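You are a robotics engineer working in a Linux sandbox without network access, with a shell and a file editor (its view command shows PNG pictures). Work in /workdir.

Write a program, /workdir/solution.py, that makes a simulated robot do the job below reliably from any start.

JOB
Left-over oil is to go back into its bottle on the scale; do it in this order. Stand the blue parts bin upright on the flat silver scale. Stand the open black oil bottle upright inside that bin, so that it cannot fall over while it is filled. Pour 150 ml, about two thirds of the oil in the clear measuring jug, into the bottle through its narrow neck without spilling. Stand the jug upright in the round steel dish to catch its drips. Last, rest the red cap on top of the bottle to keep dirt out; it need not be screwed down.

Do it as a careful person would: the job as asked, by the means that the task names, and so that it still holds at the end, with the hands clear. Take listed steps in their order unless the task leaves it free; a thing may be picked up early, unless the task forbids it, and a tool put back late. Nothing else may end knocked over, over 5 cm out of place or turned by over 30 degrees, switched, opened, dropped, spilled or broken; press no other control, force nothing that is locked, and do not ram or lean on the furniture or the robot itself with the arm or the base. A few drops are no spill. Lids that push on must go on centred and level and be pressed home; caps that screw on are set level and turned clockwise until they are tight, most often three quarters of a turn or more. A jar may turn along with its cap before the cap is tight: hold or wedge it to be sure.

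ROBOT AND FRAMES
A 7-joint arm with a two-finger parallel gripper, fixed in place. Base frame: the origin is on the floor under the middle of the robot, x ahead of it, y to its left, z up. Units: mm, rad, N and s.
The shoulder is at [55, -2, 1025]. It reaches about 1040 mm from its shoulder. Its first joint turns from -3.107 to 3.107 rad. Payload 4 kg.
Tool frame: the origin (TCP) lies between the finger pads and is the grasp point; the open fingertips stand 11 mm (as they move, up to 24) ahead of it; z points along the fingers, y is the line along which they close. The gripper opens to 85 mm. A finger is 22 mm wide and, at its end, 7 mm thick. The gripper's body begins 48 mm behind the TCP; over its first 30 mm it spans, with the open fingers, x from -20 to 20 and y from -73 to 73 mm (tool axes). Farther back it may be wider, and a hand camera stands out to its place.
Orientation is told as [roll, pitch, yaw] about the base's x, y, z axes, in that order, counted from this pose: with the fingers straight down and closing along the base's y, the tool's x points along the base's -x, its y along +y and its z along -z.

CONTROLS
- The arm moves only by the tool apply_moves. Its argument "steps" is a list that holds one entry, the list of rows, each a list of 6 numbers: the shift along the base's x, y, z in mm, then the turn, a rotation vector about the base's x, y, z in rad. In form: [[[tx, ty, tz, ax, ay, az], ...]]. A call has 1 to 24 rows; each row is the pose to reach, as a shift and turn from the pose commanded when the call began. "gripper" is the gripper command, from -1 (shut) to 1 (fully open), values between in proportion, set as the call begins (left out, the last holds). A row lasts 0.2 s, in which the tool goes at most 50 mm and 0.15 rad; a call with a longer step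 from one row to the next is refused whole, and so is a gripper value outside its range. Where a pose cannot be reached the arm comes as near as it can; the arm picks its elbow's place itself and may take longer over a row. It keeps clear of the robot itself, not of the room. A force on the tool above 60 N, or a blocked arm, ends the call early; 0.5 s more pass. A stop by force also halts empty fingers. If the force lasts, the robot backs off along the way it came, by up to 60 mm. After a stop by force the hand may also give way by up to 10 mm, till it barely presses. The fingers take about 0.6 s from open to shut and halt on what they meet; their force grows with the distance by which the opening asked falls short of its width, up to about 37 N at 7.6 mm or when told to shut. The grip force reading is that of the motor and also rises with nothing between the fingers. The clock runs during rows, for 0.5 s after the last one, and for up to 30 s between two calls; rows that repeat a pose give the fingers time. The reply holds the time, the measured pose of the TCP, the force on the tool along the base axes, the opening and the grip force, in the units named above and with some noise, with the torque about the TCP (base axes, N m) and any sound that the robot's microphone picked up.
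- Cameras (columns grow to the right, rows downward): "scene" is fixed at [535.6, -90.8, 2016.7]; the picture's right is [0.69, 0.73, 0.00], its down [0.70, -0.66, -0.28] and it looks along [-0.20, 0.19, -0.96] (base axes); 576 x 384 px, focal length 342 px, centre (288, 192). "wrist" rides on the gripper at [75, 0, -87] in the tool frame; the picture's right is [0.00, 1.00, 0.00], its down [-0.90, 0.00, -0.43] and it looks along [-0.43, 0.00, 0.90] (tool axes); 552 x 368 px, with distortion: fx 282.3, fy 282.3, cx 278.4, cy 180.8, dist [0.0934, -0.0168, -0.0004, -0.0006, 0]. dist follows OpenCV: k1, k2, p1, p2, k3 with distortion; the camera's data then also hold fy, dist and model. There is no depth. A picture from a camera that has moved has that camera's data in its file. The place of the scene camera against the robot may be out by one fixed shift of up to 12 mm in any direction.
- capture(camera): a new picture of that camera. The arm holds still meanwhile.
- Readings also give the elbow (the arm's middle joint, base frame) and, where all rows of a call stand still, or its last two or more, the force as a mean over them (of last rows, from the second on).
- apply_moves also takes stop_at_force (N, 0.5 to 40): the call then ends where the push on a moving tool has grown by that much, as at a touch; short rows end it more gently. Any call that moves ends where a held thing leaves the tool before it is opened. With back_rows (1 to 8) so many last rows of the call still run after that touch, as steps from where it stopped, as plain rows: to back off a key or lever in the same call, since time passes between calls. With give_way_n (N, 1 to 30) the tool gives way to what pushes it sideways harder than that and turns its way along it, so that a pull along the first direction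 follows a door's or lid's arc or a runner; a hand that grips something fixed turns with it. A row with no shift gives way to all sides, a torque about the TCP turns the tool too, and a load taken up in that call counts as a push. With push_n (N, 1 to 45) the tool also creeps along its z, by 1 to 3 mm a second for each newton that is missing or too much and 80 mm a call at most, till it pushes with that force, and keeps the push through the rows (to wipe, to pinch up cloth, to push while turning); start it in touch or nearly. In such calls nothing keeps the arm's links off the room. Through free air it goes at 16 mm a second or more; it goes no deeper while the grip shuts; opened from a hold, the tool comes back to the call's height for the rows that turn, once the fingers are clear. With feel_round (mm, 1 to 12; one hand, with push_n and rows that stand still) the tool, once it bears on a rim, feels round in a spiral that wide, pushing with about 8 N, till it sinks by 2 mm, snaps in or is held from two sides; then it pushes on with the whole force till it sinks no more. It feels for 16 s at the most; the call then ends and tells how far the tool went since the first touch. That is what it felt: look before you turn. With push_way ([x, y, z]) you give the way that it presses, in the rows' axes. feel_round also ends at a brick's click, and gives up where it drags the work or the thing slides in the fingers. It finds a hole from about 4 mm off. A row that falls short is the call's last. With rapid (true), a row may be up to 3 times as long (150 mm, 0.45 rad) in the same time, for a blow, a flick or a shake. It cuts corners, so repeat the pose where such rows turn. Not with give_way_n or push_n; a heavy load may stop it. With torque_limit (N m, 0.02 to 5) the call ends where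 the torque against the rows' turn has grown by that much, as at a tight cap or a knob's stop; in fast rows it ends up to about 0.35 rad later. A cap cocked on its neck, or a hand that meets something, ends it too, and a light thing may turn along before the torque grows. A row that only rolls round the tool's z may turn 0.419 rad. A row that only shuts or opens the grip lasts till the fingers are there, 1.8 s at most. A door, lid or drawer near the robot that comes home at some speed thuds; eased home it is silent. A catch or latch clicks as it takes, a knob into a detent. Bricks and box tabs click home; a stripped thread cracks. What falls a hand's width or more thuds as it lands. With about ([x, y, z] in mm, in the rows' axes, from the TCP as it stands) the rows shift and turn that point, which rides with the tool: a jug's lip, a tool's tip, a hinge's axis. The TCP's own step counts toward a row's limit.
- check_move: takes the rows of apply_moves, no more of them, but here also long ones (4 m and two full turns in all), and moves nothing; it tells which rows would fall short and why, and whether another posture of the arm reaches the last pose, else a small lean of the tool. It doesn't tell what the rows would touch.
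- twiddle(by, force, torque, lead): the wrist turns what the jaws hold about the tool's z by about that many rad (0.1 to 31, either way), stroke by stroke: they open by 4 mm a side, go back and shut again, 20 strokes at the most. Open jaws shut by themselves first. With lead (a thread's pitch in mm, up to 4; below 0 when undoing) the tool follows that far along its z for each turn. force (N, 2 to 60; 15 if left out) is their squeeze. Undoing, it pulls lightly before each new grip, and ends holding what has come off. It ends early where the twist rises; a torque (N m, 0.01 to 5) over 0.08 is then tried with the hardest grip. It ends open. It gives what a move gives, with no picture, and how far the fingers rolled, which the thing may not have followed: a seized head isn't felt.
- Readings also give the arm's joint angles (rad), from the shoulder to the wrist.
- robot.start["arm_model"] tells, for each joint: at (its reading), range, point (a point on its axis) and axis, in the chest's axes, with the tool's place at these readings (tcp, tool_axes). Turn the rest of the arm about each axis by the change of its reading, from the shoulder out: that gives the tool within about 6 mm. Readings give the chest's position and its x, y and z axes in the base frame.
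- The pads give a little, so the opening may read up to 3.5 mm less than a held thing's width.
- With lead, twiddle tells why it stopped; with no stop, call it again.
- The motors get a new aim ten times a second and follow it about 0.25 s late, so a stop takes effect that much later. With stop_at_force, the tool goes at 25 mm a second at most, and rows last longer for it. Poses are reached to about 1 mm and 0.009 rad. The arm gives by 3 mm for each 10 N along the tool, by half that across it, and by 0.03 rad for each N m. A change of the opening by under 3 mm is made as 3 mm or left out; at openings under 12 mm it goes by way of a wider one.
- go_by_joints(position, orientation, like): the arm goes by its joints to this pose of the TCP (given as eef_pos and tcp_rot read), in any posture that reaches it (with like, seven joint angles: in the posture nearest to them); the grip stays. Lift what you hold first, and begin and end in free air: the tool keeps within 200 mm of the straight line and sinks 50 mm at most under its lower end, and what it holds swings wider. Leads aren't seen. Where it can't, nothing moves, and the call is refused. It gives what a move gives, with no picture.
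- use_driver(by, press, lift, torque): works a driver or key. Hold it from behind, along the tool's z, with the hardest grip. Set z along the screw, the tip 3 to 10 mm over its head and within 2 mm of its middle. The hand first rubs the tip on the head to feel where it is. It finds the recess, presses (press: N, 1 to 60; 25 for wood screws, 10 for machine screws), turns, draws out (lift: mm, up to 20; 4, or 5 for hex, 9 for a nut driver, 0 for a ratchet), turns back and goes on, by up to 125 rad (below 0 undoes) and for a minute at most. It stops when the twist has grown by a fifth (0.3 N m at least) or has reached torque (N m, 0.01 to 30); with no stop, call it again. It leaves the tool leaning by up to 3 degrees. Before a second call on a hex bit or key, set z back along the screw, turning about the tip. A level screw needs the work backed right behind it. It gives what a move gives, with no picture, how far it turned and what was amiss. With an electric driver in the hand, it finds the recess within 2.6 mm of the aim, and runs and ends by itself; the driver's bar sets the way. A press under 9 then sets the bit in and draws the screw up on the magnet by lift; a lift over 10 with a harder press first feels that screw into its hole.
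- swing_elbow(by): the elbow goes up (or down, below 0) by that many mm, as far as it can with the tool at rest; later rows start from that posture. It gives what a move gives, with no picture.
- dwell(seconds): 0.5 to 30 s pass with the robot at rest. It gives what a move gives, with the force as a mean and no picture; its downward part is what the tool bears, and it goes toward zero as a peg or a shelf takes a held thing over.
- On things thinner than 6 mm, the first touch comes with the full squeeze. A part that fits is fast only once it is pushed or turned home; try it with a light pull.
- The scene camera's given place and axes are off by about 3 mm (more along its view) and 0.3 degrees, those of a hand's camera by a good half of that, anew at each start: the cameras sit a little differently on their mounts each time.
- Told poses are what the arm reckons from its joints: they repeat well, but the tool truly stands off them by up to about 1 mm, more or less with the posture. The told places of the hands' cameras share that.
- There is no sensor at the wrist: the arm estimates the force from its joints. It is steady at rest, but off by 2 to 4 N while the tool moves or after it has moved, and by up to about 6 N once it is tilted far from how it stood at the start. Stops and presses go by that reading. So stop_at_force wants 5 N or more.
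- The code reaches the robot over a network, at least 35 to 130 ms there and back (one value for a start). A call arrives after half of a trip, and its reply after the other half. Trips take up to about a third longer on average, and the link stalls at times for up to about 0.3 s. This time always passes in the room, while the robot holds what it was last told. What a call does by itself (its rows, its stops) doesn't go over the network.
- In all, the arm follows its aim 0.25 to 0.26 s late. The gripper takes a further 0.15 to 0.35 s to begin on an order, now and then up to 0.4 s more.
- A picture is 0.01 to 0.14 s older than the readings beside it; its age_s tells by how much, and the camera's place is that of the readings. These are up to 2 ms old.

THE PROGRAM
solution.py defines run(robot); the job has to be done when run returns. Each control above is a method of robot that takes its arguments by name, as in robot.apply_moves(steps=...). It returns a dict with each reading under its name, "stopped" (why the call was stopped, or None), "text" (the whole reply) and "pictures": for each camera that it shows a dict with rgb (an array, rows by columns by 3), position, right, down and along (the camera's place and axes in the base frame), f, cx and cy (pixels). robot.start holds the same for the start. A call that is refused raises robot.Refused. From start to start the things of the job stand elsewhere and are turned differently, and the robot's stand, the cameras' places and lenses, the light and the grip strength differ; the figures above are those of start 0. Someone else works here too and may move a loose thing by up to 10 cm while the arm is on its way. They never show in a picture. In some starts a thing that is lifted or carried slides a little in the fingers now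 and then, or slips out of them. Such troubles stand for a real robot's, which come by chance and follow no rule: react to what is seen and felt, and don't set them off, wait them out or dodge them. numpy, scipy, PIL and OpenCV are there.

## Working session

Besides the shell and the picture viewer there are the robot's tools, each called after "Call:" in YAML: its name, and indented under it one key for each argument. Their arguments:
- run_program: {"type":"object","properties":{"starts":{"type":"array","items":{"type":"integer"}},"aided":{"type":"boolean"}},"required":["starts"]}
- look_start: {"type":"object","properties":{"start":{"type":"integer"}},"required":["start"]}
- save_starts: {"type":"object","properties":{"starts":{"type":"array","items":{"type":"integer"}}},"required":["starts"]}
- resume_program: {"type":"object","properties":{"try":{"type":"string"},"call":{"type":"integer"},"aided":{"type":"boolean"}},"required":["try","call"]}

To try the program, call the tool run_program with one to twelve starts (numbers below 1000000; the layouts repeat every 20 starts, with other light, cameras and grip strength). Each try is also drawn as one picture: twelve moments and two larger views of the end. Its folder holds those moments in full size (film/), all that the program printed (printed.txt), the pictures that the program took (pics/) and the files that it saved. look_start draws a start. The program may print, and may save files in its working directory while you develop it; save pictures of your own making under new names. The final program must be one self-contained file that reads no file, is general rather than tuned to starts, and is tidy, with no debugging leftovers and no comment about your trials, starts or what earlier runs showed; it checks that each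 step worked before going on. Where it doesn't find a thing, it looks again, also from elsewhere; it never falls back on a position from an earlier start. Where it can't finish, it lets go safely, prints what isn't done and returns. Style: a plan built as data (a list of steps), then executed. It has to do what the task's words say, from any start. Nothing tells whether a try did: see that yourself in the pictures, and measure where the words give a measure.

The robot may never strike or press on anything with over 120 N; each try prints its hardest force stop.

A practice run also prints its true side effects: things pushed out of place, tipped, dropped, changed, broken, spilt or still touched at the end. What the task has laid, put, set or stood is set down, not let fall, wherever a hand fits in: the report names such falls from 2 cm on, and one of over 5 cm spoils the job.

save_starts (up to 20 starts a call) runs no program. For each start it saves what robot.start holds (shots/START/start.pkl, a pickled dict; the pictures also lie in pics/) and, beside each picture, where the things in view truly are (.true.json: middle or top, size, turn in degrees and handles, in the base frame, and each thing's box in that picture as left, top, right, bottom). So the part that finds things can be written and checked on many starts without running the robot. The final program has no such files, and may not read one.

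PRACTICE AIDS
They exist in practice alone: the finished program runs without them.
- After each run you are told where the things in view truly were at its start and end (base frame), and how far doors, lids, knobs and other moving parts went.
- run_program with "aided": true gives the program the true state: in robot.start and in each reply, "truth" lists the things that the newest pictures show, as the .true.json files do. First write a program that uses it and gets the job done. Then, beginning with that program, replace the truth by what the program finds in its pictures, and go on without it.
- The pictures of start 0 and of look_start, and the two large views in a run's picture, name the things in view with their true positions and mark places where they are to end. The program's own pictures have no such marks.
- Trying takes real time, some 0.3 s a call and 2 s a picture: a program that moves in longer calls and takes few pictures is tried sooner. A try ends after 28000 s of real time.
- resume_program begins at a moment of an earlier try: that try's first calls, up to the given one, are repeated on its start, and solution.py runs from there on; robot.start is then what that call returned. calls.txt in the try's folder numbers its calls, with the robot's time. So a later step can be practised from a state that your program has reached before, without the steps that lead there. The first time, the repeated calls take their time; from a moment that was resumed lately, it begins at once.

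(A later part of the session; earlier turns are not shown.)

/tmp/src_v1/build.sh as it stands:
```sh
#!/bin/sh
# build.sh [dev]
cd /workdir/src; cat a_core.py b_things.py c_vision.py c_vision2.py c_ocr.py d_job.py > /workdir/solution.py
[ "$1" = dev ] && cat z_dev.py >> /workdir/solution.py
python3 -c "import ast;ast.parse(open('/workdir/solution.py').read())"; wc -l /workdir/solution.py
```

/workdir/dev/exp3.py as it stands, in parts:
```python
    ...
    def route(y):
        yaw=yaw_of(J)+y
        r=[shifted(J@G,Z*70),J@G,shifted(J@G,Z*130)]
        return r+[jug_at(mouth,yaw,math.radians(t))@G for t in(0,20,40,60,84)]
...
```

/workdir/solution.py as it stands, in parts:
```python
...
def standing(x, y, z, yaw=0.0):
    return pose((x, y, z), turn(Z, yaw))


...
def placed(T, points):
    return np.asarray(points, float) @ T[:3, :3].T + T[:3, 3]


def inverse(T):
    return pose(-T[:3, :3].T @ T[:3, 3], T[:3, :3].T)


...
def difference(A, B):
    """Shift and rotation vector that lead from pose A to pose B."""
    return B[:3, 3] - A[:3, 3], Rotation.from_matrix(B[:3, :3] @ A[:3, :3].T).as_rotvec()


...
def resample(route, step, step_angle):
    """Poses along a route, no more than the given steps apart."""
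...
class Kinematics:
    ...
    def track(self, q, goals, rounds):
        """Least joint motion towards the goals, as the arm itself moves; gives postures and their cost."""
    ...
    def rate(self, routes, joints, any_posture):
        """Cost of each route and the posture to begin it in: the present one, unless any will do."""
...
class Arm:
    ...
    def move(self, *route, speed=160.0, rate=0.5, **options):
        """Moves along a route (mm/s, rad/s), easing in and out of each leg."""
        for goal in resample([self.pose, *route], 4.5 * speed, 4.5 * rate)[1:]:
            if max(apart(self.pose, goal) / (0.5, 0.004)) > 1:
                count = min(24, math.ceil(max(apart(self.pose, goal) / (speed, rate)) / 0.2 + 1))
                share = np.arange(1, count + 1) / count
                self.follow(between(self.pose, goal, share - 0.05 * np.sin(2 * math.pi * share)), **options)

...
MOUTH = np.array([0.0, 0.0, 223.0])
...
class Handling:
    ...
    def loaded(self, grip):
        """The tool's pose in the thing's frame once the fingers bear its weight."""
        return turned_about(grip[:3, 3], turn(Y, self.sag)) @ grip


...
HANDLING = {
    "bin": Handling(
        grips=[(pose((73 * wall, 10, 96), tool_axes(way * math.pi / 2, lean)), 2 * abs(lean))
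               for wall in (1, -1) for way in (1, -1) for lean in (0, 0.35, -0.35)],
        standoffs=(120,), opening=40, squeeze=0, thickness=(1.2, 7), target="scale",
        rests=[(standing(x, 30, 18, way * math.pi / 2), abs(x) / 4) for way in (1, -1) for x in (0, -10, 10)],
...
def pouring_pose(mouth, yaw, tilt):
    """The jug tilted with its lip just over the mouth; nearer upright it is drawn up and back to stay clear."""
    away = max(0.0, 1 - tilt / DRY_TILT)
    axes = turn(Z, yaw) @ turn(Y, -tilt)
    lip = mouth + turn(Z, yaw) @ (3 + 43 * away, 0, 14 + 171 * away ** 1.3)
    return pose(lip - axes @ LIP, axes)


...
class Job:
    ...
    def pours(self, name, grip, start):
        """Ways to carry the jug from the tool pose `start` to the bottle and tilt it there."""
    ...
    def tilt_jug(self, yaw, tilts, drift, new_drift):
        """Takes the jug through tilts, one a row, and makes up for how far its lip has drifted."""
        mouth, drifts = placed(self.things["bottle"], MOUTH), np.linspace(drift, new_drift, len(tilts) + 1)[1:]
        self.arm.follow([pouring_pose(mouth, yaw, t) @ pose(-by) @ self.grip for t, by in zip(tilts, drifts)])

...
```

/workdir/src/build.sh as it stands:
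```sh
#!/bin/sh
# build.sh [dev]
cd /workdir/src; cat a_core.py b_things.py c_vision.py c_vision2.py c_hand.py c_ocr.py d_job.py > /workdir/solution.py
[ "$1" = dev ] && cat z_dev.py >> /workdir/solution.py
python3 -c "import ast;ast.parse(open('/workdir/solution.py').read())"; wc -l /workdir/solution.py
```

```bash
cd /workdir/runs; grep -E "PLAN|  q|REFUSED" 055_start33955/log.txt | sed 's/  */ /g'
```

```text
PLAN look at the jug -1.9 [0.2] [ 0.15 0.43 -0.12 0.89 0.29 1.57 -0.74] -> [ 0.14 0.41 -0.12 1.1 0.29 1.39 -0.78] 
PLAN look at the jug 2.1 [0.5] [-0.5 0.64 -0.85 0.69 0.2 1.75 0.92] -> [-0.52 0.67 -0.84 0.82 0.21 1.6 0.94] 
PLAN take the jug 0.9 [0.6] [-1.26 0.6 -0.86 1.25 -0.6 1.23 1.48] -> [-1.39 0.37 -2.2 2.22 -0.65 -0.54 2.31] 
 q [-0.92 0.92 -0.82 1.51 -0.66 0.59 1.76] [718. -51. 971.]
PLAN pour 0.3 [0.3] [-0.92 0.93 -0.82 1.51 -0.66 0.6 1.76] -> [-1.39 0.37 -2.2 2.22 -0.66 -0.54 2.32] 5.76
 q [-0.74 0.38 -0.91 1.5 -0.73 0.9 1.3 ] [ 598. 192. 1216.]
 q [-0.98 -0.05 -1. 1.82 -1.14 1.01 1.47] [ 474. 264. 1220.]
 q [-0.98 -0.05 -1. 1.82 -1.14 1.02 1.47] [ 473. 264. 1220.]
 q [-0.96 -0.06 -0.97 1.8 -1.13 1.03 1.45] [ 474. 264. 1228.]
PLAN look at the display -0.7 [0.4] [-0.96 -0.06 -0.98 1.8 -1.13 1.03 1.45] -> [-0.76 0.68 -0.8 2.06 -0.54 1.17 1.96] 
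 q [-0.77 0.68 -0.81 2.05 -0.53 1.16 1.93] [306. 172. 978.]
 q [-0.92 -0.06 -0.93 1.81 -1.14 1.02 1.45] [ 474. 264. 1228.]
PLAN pour 0.0 [0.3] [-0.91 -0.06 -0.93 1.81 -1.14 1.02 1.45] -> [-1.45 0.35 -2.25 2.22 -0.65 -0.53 2.29] 5.76
 q [-0.74 0.37 -0.91 1.49 -0.73 0.91 1.3 ] [ 598. 193. 1222.]
 q [-0.97 -0.06 -0.98 1.81 -1.14 1.03 1.46] [ 474. 263. 1227.]
 q [-0.96 -0.05 -0.99 1.8 -1.12 1.03 1.44] [ 474. 264. 1228.]
 q [-0.94 -0.06 -0.96 1.79 -1.12 1.03 1.44] [ 473. 264. 1230.]
```

```bash
cd /workdir/src; ./build.sh; cat >> ../solution.py <<'E'

np.set_printoptions(suppress=True, linewidth=200, precision=2)
def run(robot):
    job = Job(robot); job.things = {'bin': standing(417, 305, 878, -2.356), 'scale': standing(403, 276, 860, -.785), 'bottle': standing(416, 305, 882, -.785), 'jug': standing(658, 21, 860, -.785), 'dish': standing(792, -141, 860), 'cap': standing(622, 198, 860)}
    job.homes = dict(job.things); job.held = 'jug'; arm = job.arm
    grips = [HANDLING['jug'].loaded(g) for g, _ in HANDLING['jug'].grips]
    job.grip = max(grips, key=lambda g: (arm.pose @ inverse(g))[2, 2]); print(arm.joints)
    def ask(route, step=150):
        poses = resample([arm.pose, *route], step, step / 300)[1:]
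        return len(poses), robot.check_move(steps=[[np.concatenate(difference(arm.pose, T)).tolist() for T in poses[:24]]])['text'][:130]
    for o in job.pours('jug', job.grip, arm.pose):
        c = arm.model.rate([o.route], arm.joints, False)[0]
        if c < 15: print('pour', round(math.degrees(o.choice)), round(o.cost, 1), c, ask(o.route), ask(o.route[4:], 40))
    yaw = math.radians(330); mouth = placed(job.things['bottle'], MOUTH)
    arm.move(pouring_pose(mouth, yaw, 0) @ job.grip, speed=90); q = arm.joints[None]
    for a in range(0, 54, 9):
        ts = np.radians(np.linspace(a, a + 9, 4)[1:]); job.tilt_jug(yaw, ts, np.zeros(3), np.zeros(3))
        for t in ts: q, c = arm.model.track(q, (pouring_pose(mouth, yaw, t) @ job.grip)[None], 3)
        print(a + 9, arm.joints, q[0])
E
```

```text
1659 /workdir/solution.py
```

Call:
resume_program:
  try: "052_start33955"
  call: 145

```text
start 33955: the program ran to its end; ended at 344 s after 15 calls; force stops 0; side effects: jug tipped; jug is still touched; picture: runs/056_start33955/film.png
truly, at the start (base frame, mm): parts bin middle [247.0, 417.0, 922.0], turned -45.0 degrees; kitchen scale pan top [416.0, 288.0, 878.0], turned -45.0 degrees; motor oil bottle middle [502.0, 106.0, 971.0], turned -45.0 degrees; tub top [247.0, 417.0, 864.0], turned -45.0 degrees; measuring jug middle [668.0, 11.0, 932.0], turned -45.0 degrees; dish top [792.0, -141.0, 874.0], turned -45.0 degrees; lid middle [622.0, 198.0, 871.0], turned -45.0 degrees; kitchen scale tare button middle [381.0, 176.0, 879.0], slid to -0.0 (shut 0.0, open 2.0); steel parts dish middle [792.0, -141.0, 881.0], turned -45.0 degrees; kitchen scale middle [403.0, 276.0, 869.0], turned -45.0 degrees
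truly, at the end (base frame, mm): parts bin middle [417.0, 305.0, 940.0], turned -135.0 degrees; motor oil bottle middle [416.0, 305.0, 993.0], turned -45.0 degrees; measuring jug middle [515.0, 250.0, 1144.0], turned -26.0 degrees; dish top [792.0, -141.0, 874.0], turned -45.0 degrees; lid middle [622.0, 198.0, 871.0], turned -45.0 degrees; kitchen scale middle [403.0, 276.0, 869.0], turned -45.0 degrees; shaft seal box lid middle [732.0, 520.0, 992.0], turned to -0.0 degrees (shut 0.0, open 150.0); bearing box lid middle [779.0, 464.0, 957.0], turned to -0.0 degrees (shut 0.0, open 150.0); plastic wrapper middle [789.0, 464.0, 957.0], its own corners [[745.0, 478.0, 957.0], [799.0, 420.0, 952.0], [832.0, 451.0, 952.0], [778.0, 509.0, 957.0]], 100% lying open; bearing box middle [780.0, 466.0, 949.0], turned -47.0 degrees; shaft seal box middle [734.0, 521.0, 967.0], turned -54.0 degrees; repair kit box lid middle [757.0, 489.0, 940.0], turned to -0.0 degrees (shut 0.0, open 150.0); worn shaft seal middle [623.0, 529.0, 912.0], turned -45.0 degrees; pump impeller middle [623.0, 529.0, 904.0], turned -45.0 degrees
truly, parts that move: kitchen scale tare button slides from 0 (shut) to 2 (open) mm: -0 at the start, -0 to -0 on the way, -0 at the end; repair kit box lid turns from 0 (shut) to 150 (open) degrees: -0 at the start, -0 to -0 on the way, -0 at the end; shaft seal box lid turns from 0 (shut) to 150 (open) degrees: -0 at the start, -0 to -0 on the way, -0 at the end; bearing box lid turns from 0 (shut) to 150 (open) degrees: -0 at the start, -0 to -0 on the way, -0 at the end
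[-0.93 -0.06 -0.95  1.82 -1.13  1.02  1.46]
pour 0 0.5 [0.19] (11, 'every row is in reach') (16, 'every row is in reach')
pour 15 0.8 [7.05] (11, 'every row is in reach') (18, 'every row is in reach')
pour 330 0.0 [0.33] (10, 'every row is in reach') (16, 'every row is in reach')
pour 345 0.3 [0.21] (10, 'every row is in reach') (16, 'every row is in reach')
9 [-0.78  0.33 -0.94  1.59 -0.78  0.79  1.48] [-0.76  0.32 -0.91  1.6  -0.8   0.8   1.5 ]
18 [-0.83  0.29 -1.    1.69 -0.85  0.67  1.68] [-0.82  0.28 -0.97  1.69 -0.87  0.68  1.69]
27 [-0.93  0.24 -1.11  1.78 -0.96  0.55  1.9 ] [-0.9   0.23 -1.06  1.78 -0.98  0.56  1.91]
36 [-1.04  0.2  -1.24  1.87 -1.11  0.45  2.16] [-1.02  0.19 -1.2   1.88 -1.16  0.46  2.2 ]
45 [-1.25  0.23 -1.55  1.98 -1.4   0.25  2.57] [-1.21  0.13 -1.4   1.98 -1.47  0.4   2.59]
54 [-1.56  0.13 -1.81  2.06 -1.83  0.32  3.06] [-1.25 -0.15 -1.24  2.06 -1.78  0.67  2.86]
```

```bash
cd /workdir/src && ./build.sh && wc -l *.py && cat d_job.py
```

```text
1659 /workdir/solution.py
   294 a_core.py
   206 b_things.py
    37 c_aided.py
   106 c_hand.py
    63 c_ocr.py
   211 c_vision.py
   197 c_vision2.py
   582 d_job.py
    12 ev_ocr.py
    18 ev_scene.py
    17 ev_wrist.py
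    51 fake.py
    18 ocrdata.py
     4 setsigns.py
     8 sub.py
    49 tune.py
    24 tune_ocr.py
    27 vh.py
    11 x1.py
    11 x10.py
     6 x11.py
    13 x12.py
    10 x13.py
     8 x14.py
    22 x15.py
    13 x16.py
     9 x17.py
    11 x18.py
    17 x19.py
    10 x2.py
    33 x20.py
    36 x21.py
    18 x22.py
    10 x23.py
     9 x24.py
    10 x25.py
     8 x26.py
     9 x27.py
    29 x28.py
    10 x29.py
     5 x3.py
    28 x30.py
    10 x31.py
     7 x32.py
    34 x33.py
    23 x34.py
    21 x35.py
    22 x36.py
     9 x37.py
    11 x4.py
    13 x5.py
    12 x6.py
    11 x7.py
    13 x8.py
    12 x9.py
    11 z_capdrop.py
    74 z_dev.py
    25 z_fault.py
    12 z_joints.py
    17 z_rec.py
     6 z_resume.py
     8 z_short.py
  2621 total


# ---------------------------------------------------------------- the job

@dataclass
class Option:
    """One way to make a move: its cost so far, the tool's route, and what it stands for."""
    cost: float
    route: list
    choice: object = None


def drawn_back(T, distance):
    return T @ pose(-Z * distance)


def level_distance(A, B):
    return np.linalg.norm(A[:2, 3] - B[:2, 3])


class Job:
    def __init__(self, robot):
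        self.arm = Arm(robot)
        self.things = {}                     # name: pose, as it last stood
        self.homes = {}                      # name: pose, as it last stood free on the bench
        self.held = self.grip = None         # the thing in the hand, and the tool's pose in its frame
        self.slid = 0.0                      # how far that thing has slid since it was taken
        self.way_out = []                    # leads the empty hand away from the thing it is at
        self.vain = []                       # places from which the wrist camera has just looked in vain
        self.doubts = {}                     # name: pose at which a glance did not show that thing plainly
        self.weights = {}                    # name: what the scale showed once that thing was on it
        self.readings, self.tare = [], None  # of the scale under its present load; its load before any oil came
        self.poured, self.stock = 0.0, None  # oil that has reached the scale, and all that the jug held
        self.unweighed = None, 0             # (tilt if it was finished, oil due) of a portion not yet weighed

    # ---- choosing moves

    def others(self, *but):
        things = {name: T for name, T in self.things.items() if name not in (*but, self.held)}
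        return dict(things, robot=pose(self.arm.model.shoulder))

    def carried(self):
        return self.arm.pose @ inverse(self.grip)

    @staticmethod
    def load(name, grip):
        """The hand with a thing in it, as balls in the tool frame."""
        return np.vstack([hand_balls(HANDLING[name].thickness[1]), moved_balls(inverse(grip), skin(name))])

    def cheapest(self, options, what, any_posture=False, least=40.0):
        """The cheapest option in reach, and the posture to begin it in."""
        options = sorted((o for o in options if o.cost < 100), key=lambda o: o.cost)
        best = posture = None
        for first in range(0, len(options), 64):
            batch = options[first:first + 64]
            if batch[0].cost + 1 > least:
                break
            strain, postures = self.arm.model.rate([o.route for o in batch], self.arm.joints, any_posture)
            costs = strain + [o.cost for o in batch]
            if costs.min() < least:
                best, least, posture = batch[costs.argmin()], costs.min(), postures[costs.argmin()]
        if best is None:
            raise NoWay(f"found no way to {what}")
        return best, posture

    def choose(self, options, what):
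        """The best option. An empty hand also goes to where its route begins, in the posture that suits it."""
        if self.held:
            return self.cheapest(options, what)[0]
        self.back_out()
        for _ in range(6):
            best, posture = self.cheapest(options, what, any_posture=True)
            if self.arm.jump(best.route[0], posture):
                return best
        raise NoWay(f"the arm found no way to {what}")

    def back_out(self):
        """Draws the empty hand back from the thing it is at, and raises it into free air."""
        way, self.way_out = self.way_out, []
        self.arm.move(*way, speed=90)
        here = self.arm.pose
        if here[2, 3] > FREE_AIR - 10:
            return
        model, options = self.arm.model, []
        for inward in (-80, 0, 80, 160):
            for lean in (0, 0.3, 0.6):
                raised = at_height(model.leaned_out(here, lean), FREE_AIR)
                route = [here, shifted(raised, -inward * model.outward(here))]
                crowded = crowding(between(*route, [0.3, 1]), hand_balls(self.arm.width), self.others())
                options.append(Option(abs(inward) / 80 + 2 * lean + min(crowded, 25), route))
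        self.arm.move(self.cheapest(options, "raise the hand")[0].route[1])

    # ---- looking

    def scene_picture(self):
        return Picture(self.arm.capture("scene"), arm_blocks(self.arm.model, self.arm.joints))

    def wrist_picture(self):
        hiding = finger_blocks(self.arm.pose, self.arm.width)
        if self.held:
            hiding.append(placed(self.carried(), skin(self.held)[:, :3]))
        return Picture(self.arm.capture("wrist"), hiding)

    def viewpoints(self, point, heights):
        """Tool poses from which the wrist camera has a clear view of a point, each with its cost."""
        if self.held:
            free_side = np.sign(self.grip[1, 2])
            aims = [(free_side * aside, down) for aside in (0.15, 0.4, 0.65) for down in (-0.35, -0.15, 0.05, 0.25)]
            holds = [(turn(Z, yaw) @ turn(Y, pitch) @ self.grip[:3, :3], abs(pitch))
                     for yaw in all_round(24) for pitch in (-0.6, -0.3, 0, 0.3, 0.6)]
        else:
            aims = [(0, -0.1)]
            holds = [(tool_axes(heading, lean), 0) for heading in all_round(12) for lean in (0.35, 0.6, 0.85)]
        for (axes, cost), aim, height in itertools.product(holds, aims, heights):
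            ray = axes @ unit(np.append(aim, 1) @ CAMERA_AXES)
            if -ray[2] > 0.62:
                distance = (point[2] - BENCH - height) / ray[2]
                T = pose(point - distance * ray - axes @ CAMERA_AT, axes)
                blocking = dict(self.others(), **({self.held: T @ inverse(self.grip)} if self.held else {}))
                if gap(point - np.outer(np.arange(60, distance - 40, 20), ray), blocking).min() > 18:
                    yield T, cost + distance / 40 + 15 * (1 + ray[2]) - 8

    def view(self, point, what, heights=(390, 440), dislike=lambda T: 0):
        """Brings the wrist camera to where it sees a point; gives the way back."""
        here, options = self.arm.pose, []
        balls = self.load(self.held, self.grip) if self.held else hand_balls(85)
        for T, cost in self.viewpoints(point, heights):
            if placed(T, balls[:, :3])[:, 2].min() < BENCH + 50:
                continue
            cost += dislike(T) + sum(max(0, 10 - np.linalg.norm(placed(T, CAMERA_AT) - eye) / 15) for eye in self.vain)
            if self.held:
                over = at_height(T, max(T[2, 3], here[2, 3]))
                options.append(Option(cost + apart(here, T)[1], [here, at_height(here, over[2, 3]), over, T]))
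            else:
                options.append(Option(cost, [self.arm.model.perch(T), T]))
        options = sorted(options, key=lambda o: o.cost)[:900]
        for option in options:
            option.cost += crowding(option.route[bool(self.held):], balls, self.others())
        route = self.choose(options, f"look at {what}").route
        if not self.held and self.arm.width < 80:
            self.arm.grip(85)
        self.arm.move(*route[1:])
        return route[-2::-1]

    def note_look(self, useful):
        self.vain = [] if useful else [*self.vain[-2:], placed(self.arm.pose, CAMERA_AT)]
        return useful

    def levels(self, name):
        """The heights at which a thing may stand, the one it is thought to be at first."""
        levels = [self.things[name][2, 3]] if name in self.things and not fallen(self.things[name]) else []
        levels.append(BENCH)
        if name in HANDLING and HANDLING[name].target in self.things:
            levels.append((self.things[HANDLING[name].target] @ HANDLING[name].rests[0][0])[2, 3])
        return [z for i, z in enumerate(levels) if all(abs(z - other) > 6 for other in levels[:i])]

    def survey(self, _=None):
        """Learns where all the things stand."""
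        picture, centre = self.scene_picture(), np.append(self.arm.model.shoulder[:2], BENCH)
        for name in LOOKS:
            for fit in sightings(picture, name, centre, 950, 7)[:1]:
                if fit.match > LOOKS[name].sure:
                    self.things[name] = fit.pose
        for name in LOOKS:
            if name not in self.things:
                self.inspect(name)
        self.homes = dict(self.things)

    def knows_all(self, _):
        return set(self.things) == set(LOOKS)

    def shows_elsewhere(self, picture, name):
        """Whether a picture shows a thing well away from its place, which is then corrected."""
        T = self.things[name]
        best = best_fit(picture, name, T)
        if level_distance(best.pose, T) < 25 or best.match < LOOKS[name].sure:
            return False
        if best.match < locate(picture, name, T, 20).match + 0.1:
            return False
        self.things[name] = best.pose
        return True

    def keep_track(self):
        """Follows the things that stand free on the bench with the scene camera; gives those that were moved."""
        picture = self.scene_picture()
        stacked = [name for name in HANDLING if name != self.held and self.covers(name)]
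        hidden = {self.held, *stacked}.union(*(BENEATH[name] for name in stacked))
        return [name for name in LOOKS if name not in hidden and self.shows_elsewhere(picture, name)]

    def check_unmoved(self, name):
        if name in self.keep_track():
            raise Trouble(f"the {name} is no longer where it was")

    def covers(self, name):
        """Whether a thing stands on or in its target, be it only in part."""
        target = HANDLING[name].target
        outline = placed(at_height(self.things[name], self.things[target][2, 3]), skin(name)[:, :3])
        return gap(outline, {target: self.things[target]}).min() < 2

    def likely_places(self, name):
        """Where a thing was last, then wherever else the cameras show it as the hand roams over the bench."""
        levels = self.levels(name)
        if name in self.things:
            yield from [self.things[name]] * 3
        middle = np.mean([T[:2, 3] for T in self.things.values()] or [(500, 0)], 0)
        for swing, reach in ((0, 450), (0.7, 450), (-0.7, 450), (0, 700), (0.6, 700), (-0.6, 700)):
            lookout = turn(Z, math.atan2(middle[1], middle[0]) + swing) @ (reach, 0, BENCH)
            try:
                self.view(lookout, "the bench", (480,))
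            except NoWay:
                continue
            scene, wrist = self.scene_picture(), self.wrist_picture()
            for level in levels:
                yield from glimpse(wrist, name, np.append(lookout[:2], level), 450)
                yield from glimpse(scene, name, np.append(self.arm.model.shoulder[:2], level), 950)

    def look_down(self, name, near, dislike=lambda T: 0):
        """The pose of a thing at or near a given one, as seen from above; None if it is not there."""
        self.things[name] = near
        try:
            self.view(top_of(name, near), f"the {name}", dislike=dislike)
        except NoWay:
            return None
        fit = best_stance(self.wrist_picture(), name, near, self.levels(name))
        if not self.note_look(fit.match > LOOKS[name].sure):
            return None
        return fit.pose if level_distance(near, fit.pose) < 40 else self.look_down(name, fit.pose, dislike)

    def inspect(self, name):
        """Finds a thing's pose with the wrist camera."""
        last = dict(self.things)
        for near in self.likely_places(name):
            found = self.look_down(name, near)
            self.things = dict(last)
            if found is not None:
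                self.things[name] = found
                return
        raise Trouble(f"did not find the {name}")

    def pinpoint(self, name):
        """Finds a thing's pose from two sides, so that the camera's slight offset on its mount drops out."""
        self.inspect(name)
        first, side = self.things[name], self.arm.pose[:3, 1]
        looks = (self.look_down(name, first, lambda T: 10 * max(0, 0.4 + T[:3, 1] @ side)) for _ in range(3))
        second = next((T for T in looks if T is not None), first)
        if level_distance(first, second) > 15:
            raise Trouble(f"the {name} did not stay in its place")
        a, b, u, v = (complex(*p[:2]) for p in (first[:3, 3], second[:3, 3], side, self.arm.pose[:3, 1]))
        middle = (a * v - b * u) / (v - u) if abs(v - u) > 1 else (a + b) / 2
        self.things[name] = pose((middle.real, middle.imag, first[2, 3]), first[:3, :3])

    def check_place(self, name):
        """Makes sure at a glance that a thing is still in its place. A doubt that proved idle is not raised again."""
        picture, T = self.wrist_picture(), self.things[name]
        if self.shows_elsewhere(picture, name):
            raise Trouble(f"the {name} has been moved")
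        there = locate(picture, name, T, 12)
        if there.match < 0.6 * LOOKS[name].sure or level_distance(there.pose, T) > 15:
            doubted, self.doubts[name] = self.doubts.get(name), T
            if doubted is None or level_distance(doubted, T) > 6:
                raise Trouble(f"the {name} does not seem to be where it was")

    # ---- picking and placing

    def carry(self, name, grip, start, goal, rim):
        """The best way to bring a held thing from the tool pose `start` over a rim of some height to a goal."""
        if not workable(goal @ grip):
            return Option(math.inf, [], goal)
        balls, here, ways = self.load(name, grip), start @ inverse(grip), []
        clear = rim + HANDLING[name].hover
        lowest = max(here[2, 3], clear)
        for height in sorted({lowest, max(lowest, BENCH + 190), max(lowest, BENCH + 285)}):
            route = [self.arm.model.drawn_in(at_height(here, height) @ grip, 718), at_height(goal, height) @ grip,
                     at_height(goal, clear) @ grip]
            crowded = crowding(route, balls, self.others(name))
            cost = crowded + (height - lowest) / 100 + 0.3 * apart(here, goal)[1]
            ways.append(Option(cost, [start, *route, goal @ grip], goal))
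            if not crowded:
                break
        best = min(ways, key=lambda o: o.cost)
        best.cost += crowding(best.route[-2:], balls, self.others(name, *BENEATH[name]))
        return best

    def carries(self, name, grip, start):
        """Ways to carry a held thing to its place."""
        how, options = HANDLING[name], []
        target = self.things[how.target]
        for rest, cost in how.rests:
            way = self.carry(name, grip, start, target @ rest, top_of(how.target, target)[2])
            options.append(Option(way.cost + cost, way.route, rest))
        return options

    def returns(self, name, grip, start):
        """Ways to carry a held thing back to where it stood on the bench, as near upright as the grip allows."""
        home, upright = self.homes[name], (start @ inverse(grip))[2, 2]
        ways = [self.carry(name, grip, start, home @ stance, BENCH + 20) for stance in HANDLING[name].stances]
        return [Option(way.cost + 20 * (upright - way.choice[2, 2]) + self.hard_to_right(name, way.choice),
                       way.route, way.choice) for way in ways if way.route]

    def hard_to_right(self, name, T):
        """Cost of reaching a thing on its side from the end that is to be its top."""
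        if abs(T[2, 2]) > 0.5:
            return 0
        tool = pose(T[:3, 3], tool_axes(math.atan2(-T[1, 2], -T[0, 2]), 0.95))
        crowded = crowding([drawn_back(tool, 190), tool], hand_balls(HANDLING[name].opening), self.others(name))
        return min(crowded, 10) + 6 * max(0, T[:3, 2] @ self.arm.model.outward(tool))

    def pours(self, name, grip, start):
        """Ways to carry the jug from the tool pose `start` to the bottle and tilt it there."""
        mouth, balls, options = placed(self.things["bottle"], MOUTH), self.load(name, grip), []
        for yaw in all_round(24):
            poses = [pouring_pose(mouth, yaw, tilt) @ grip for tilt in np.radians([0, 20, 40, 55, 70, 84])]
            route = [start, at_height(start, max(start[2, 3], poses[0][2, 3])), poses[0],
                     jug_over(mouth, yaw, HOVER) @ grip, *poses]
            cost = crowding(route[1:], balls, self.others(name, "bottle")) + apart(start, poses[0])[1]
            options.append(Option(cost, route, yaw))
        return options

    def approach(self, name, onward):
        """Brings the open fingers round a thing, in a grip that suits the moves that `onward` offers."""
        how, start, options = HANDLING[name], self.things[name], []
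        for grip, cost in how.grips:
            T = start @ grip
            hover = drawn_back(T, how.standoffs[0])
            route = [self.arm.model.perch(hover), hover, T]
            cost += crowding(route, hand_balls(how.opening), self.others(name))
            cost += crowding(route[:2], hand_balls(how.opening), {name: start})
            if cost < 100 and workable(T):
                options += [Option(cost + o.cost, route + o.route, grip)
                            for o in onward(name, how.loaded(grip), shifted(T, Z * LIFT))]
        grip = self.choose(options, f"take the {name}").choice
        self.arm.grip(how.opening)
        for standoff in how.standoffs:
            self.arm.move(drawn_back(start @ grip, standoff))
            self.way_out = [drawn_back(start @ grip, how.standoffs[0])]
            self.check_place(name)
        self.arm.move(drawn_back(start @ grip, 45), speed=90)
        self.arm.move(start @ grip, speed=25, stop_at_force=12.0)
        return grip

    def pick(self, name, onward):
        how = HANDLING[name]
        self.pinpoint(name)
        if fallen(self.things[name]) and onward != self.returns:
            raise Trouble(f"the {name} has fallen over")
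        if not self.covers(name) and not fallen(self.things[name]):
            self.homes[name] = at_height(righted(self.things[name]), BENCH)
        grip = self.approach(name, onward)
        self.arm.grip(how.squeeze)
        self.held, self.grip, self.slid, self.way_out = name, how.loaded(grip), 0.0, []
        self.check_grip()
        self.arm.move(shifted(self.arm.pose, Z * LIFT), speed=40)
        self.check_grip()

    def holding(self):
        least, most = HANDLING[self.held].thickness
        return least < self.arm.width < most

    def check_grip(self):
        if not self.holding():
            raise Trouble(f"the fingers do not hold the {self.held}")

    def lower(self, goal, above=None):
        """Lowers the held thing from some height over a pose till it touches; gives how much too high it then is."""
        above = above or HANDLING[self.held].hover
        self.arm.move(shifted(goal @ self.grip, Z * above), speed=25, stop_at_force=12.0)
        touched = self.arm.touch_down(above + 10)
        self.check_grip()
        if not touched:
            raise Trouble(f"the {self.held} met nothing beneath it")
        return self.carried()[2, 3] - goal[2, 3]

    def seat(self, goal):
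        """Feels for the place at which a snug thing slips over the rim beneath it, lifting it between the tries."""
        first = height = self.lower(goal)
        for shift in HONEYCOMB[1:]:
            if height < max(12, first - 8):
                return
            self.arm.move(shifted(self.arm.pose, Z * 6), speed=40)
            height = self.lower(shifted(goal, shift), first + 5)
        raise Trouble(f"the {self.held} did not go home")

    def put(self, name):
        """Carries the held thing to its place, lowers it till it stands, and lets go."""
        how = HANDLING[name]
        self.check_unmoved(how.target)
        best = self.choose(self.carries(name, self.grip, self.arm.pose), f"carry the {name}")
        self.arm.move(*best.route[1:-1], speed=130)
        self.check_grip()
        self.check_unmoved(how.target)
        goal = self.things[how.target] @ best.choice
        (self.seat if how.snug else self.lower)(goal)
        self.release(at_height(self.carried(), goal[2, 3]))

    def release(self, where):
        """Opens the fingers. Where a handle has slid down onto them, their way out begins by sinking clear of it."""
        how, free = HANDLING[self.held], self.arm.pose
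        if how.hooks and self.holding():
            free = at_height(free, min(free[2, 3], (where @ self.grip)[2, 3] - self.slid))
        self.things[self.held] = where if fallen(where) else righted(where)
        self.arm.grip(how.opening)
        self.held, self.way_out = None, [free, drawn_back(free, 70)]

    def let_go(self, _=None):
        """Sets a held thing back on the bench, notes where one has slipped out, and takes the hand clear."""
        name = self.held
        if name and self.holding():
            self.arm.move(shifted(self.arm.pose, Z * 15), speed=40)
            best = self.choose(self.returns(name, self.grip, self.arm.pose), f"put the {name} back")
            self.arm.move(*best.route[1:-1], speed=130)
            self.lower(best.choice)
        if name:
            self.release(at_height(self.carried(), BENCH))
        self.back_out()

    def is_clear(self, _):
        return not self.held and self.arm.pose[2, 3] > FREE_AIR - 10

    def transfer(self, name):
        """Brings a thing to its place. One that lies badly on its target, or has fallen over, is first set aside."""
        target = HANDLING[name].target
        if self.held == name:
            way = self.view(top_of(target, self.things[target]), f"the {target}")
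            self.check_place(target)
            self.arm.move(*way)
        else:
            for _ in range(4):
                if self.covers(name) or fallen(self.things[name]):
                    self.pick(name, self.returns)
                    self.let_go()
            self.keep_track()
            self.pinpoint(target)
            self.pick(name, self.carries)
        self.put(name)

    def in_place(self, name):
        """Whether a thing stands upright where it belongs."""
        how = HANDLING[name]
        self.inspect(name)
        T, target = self.things[name], self.things[how.target]
        return T[2, 2] > UPRIGHT and any(level_distance(T, goal) < how.leeway and abs(T[2, 3] - goal[2, 3]) < 6
                                         for goal in (target @ rest for rest, _ in how.rests))

    def on_scale(self, name):
        """Whether a thing is in its place and the scale shows its weight."""
        if not self.in_place(name):
            return False
        self.weights[name] = self.weigh()
        self.readings = [self.weights[name]]
        return self.weights[name] > self.weights.get(HANDLING[name].target, 0) + 50

    # ---- pouring

    def weigh(self):
        """Reads the scale, from further places where the display is not plain."""
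        for _ in range(4):
            way = self.view(placed(self.things["scale"], DISPLAY), "the display", range(220, 470, 40))
            grams = grams_shown(self.wrist_picture(), self.things["scale"])
            self.note_look(grams is not None)
            self.arm.move(*way)
            if grams is not None:
                return grams
        raise Trouble("could not read the scale")

    def tap_bottle(self, yaw):
        """Touches the mouth lightly with the jug's foot. That tells how far the jug has slid, and wakes the scale."""
        mouth = placed(self.things["bottle"], MOUTH)
        self.arm.move(jug_over(mouth, yaw, HOVER) @ self.grip, speed=90)
        slid = self.lower(jug_over(mouth, yaw, 0))
        self.grip, self.slid = pose(Z * slid) @ self.grip, self.slid + slid
        self.arm.move(jug_over(mouth, yaw, HOVER) @ self.grip, speed=90)

    def tilt_jug(self, yaw, tilts, drift, new_drift):
        """Takes the jug through tilts, one a row, and makes up for how far its lip has drifted."""
        mouth, drifts = placed(self.things["bottle"], MOUTH), np.linspace(drift, new_drift, len(tilts) + 1)[1:]
        self.arm.follow([pouring_pose(mouth, yaw, t) @ pose(-by) @ self.grip for t, by in zip(tilts, drifts)])

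    def bring_jug(self):
        """Holds the jug ready by the mouth and gives the way it faces. An awkward posture calls for a new grip."""
        bearable = 10 if self.held else 40
        if not self.held:
            self.keep_track()
            self.pinpoint("bottle")
            self.pinpoint("dish")
            self.pick("jug", self.pours)
        best, _ = self.cheapest(self.pours("jug", self.grip, self.arm.pose), "pour", least=bearable)
        self.arm.move(*best.route[1:3], speed=130)
        self.tap_bottle(best.choice)
        return best.choice

    def pour_portion(self, yaw):
        """Tilts the jug further than before: briskly till the oil nears the lip, then slowly and with an eye on it."""
        dry, tilt, due = next_portion(self.stock, self.poured)
        lip, slow = LipWatch(self.arm, self.grip), np.append(ramp(dry, tilt, 0.04), [tilt] * 15)
        self.arm.move(pouring_pose(placed(self.things["bottle"], MOUTH), yaw, 0) @ self.grip, speed=90)
        self.unweighed = None, 0
        try:
            self.tilt_jug(yaw, ramp(0, dry, 0.28), lip.drift, lip.drift)
            for tilts in np.array_split(slow, len(slow) // 5):
                self.tilt_jug(yaw, tilts, *lip.look())
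            self.unweighed = tilt, due
        finally:
            self.tilt_jug(yaw, ramp(math.acos(min(1, self.carried()[2, 2])), 0, 0.3), lip.drift, lip.drift)
        self.tap_bottle(yaw)

    def weigh_oil(self):
        """Takes one more reading. Two that agree settle the weight; else the middle one of three counts."""
        self.readings.append(self.weigh())
        if len(self.readings) < (2 if np.ptp(self.readings) <= SCATTER else 3):
            return
        grams, self.readings = np.median(self.readings), []
        self.tare = self.tare or grams
        (tilt, due), poured = self.unweighed, grams - self.tare
        if not 0.3 * due - 8 < poured - self.poured < OIL_TO_POUR + 50:
            raise Trouble("the scale does not show the oil that was poured")
        self.poured, self.unweighed = poured, None
        if tilt:
            self.stock = poured + np.interp(tilt, TILTS, OIL_HELD)

    def pour(self, name):
        """Pours in portions and weighs before and after each. A jug that has slid far is set down and taken anew."""
        for _ in range(POURING_ROUNDS):
            if self.poured_enough(name):
                return
            if self.stock and self.stock - self.poured < OIL_MARGIN:
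                raise Trouble("the jug is empty")
            yaw = self.bring_jug()
            if self.slid < SLIDE_LIMIT and not self.unweighed:
                self.pour_portion(yaw)
            if self.slid >= SLIDE_LIMIT:
                self.let_go()
            if self.unweighed:
                self.weigh_oil()

    def poured_enough(self, _):
        return self.poured >= OIL_TO_POUR - OIL_MARGIN


# ---------------------------------------------------------------- the plan

class Step(NamedTuple):
    words: str
    thing: str
    do: Callable
    worked: Callable


PLAN = [
    Step("find the things", None, Job.survey, Job.knows_all),
    Step("stand the bin on the scale", "bin", Job.transfer, Job.on_scale),
    Step("stand the bottle in the bin", "bottle", Job.transfer, Job.on_scale),
    Step("pour 150 ml of oil into the bottle", "jug", Job.pour, Job.poured_enough),
    Step("stand the jug in the dish", "jug", Job.transfer, Job.in_place),
    Step("rest the cap on the bottle", "cap", Job.transfer, Job.in_place),
]
WITHDRAW = Step("let go and take the hand clear", None, Job.let_go, Job.is_clear)
ATTEMPTS = 10


def carry_out(job, step, mishaps):
    """Tries a step till its check passes; tells whether it did."""
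    for attempt in range(ATTEMPTS):
        try:
            if attempt:
                job.let_go()
            step.do(job, step.thing)
            if step.worked(job, step.thing):
                return True
            print(f"Could not yet {step.words}: its check failed.")
        except mishaps as mishap:
            print(f"Could not yet {step.words}: {mishap}.")
    return False


def run(robot):
    job, left = Job(robot), list(PLAN)
    mishaps = (Trouble, robot.Refused)
    while left and carry_out(job, left[0], mishaps):
        left.pop(0)
    carry_out(job, WITHDRAW, mishaps)
    print(f"Poured {job.poured / OIL_DENSITY:.0f} ml by the scale.")
    print("Not done: " + "; ".join(step.words for step in left) + "." if left else "All steps are done.")
```

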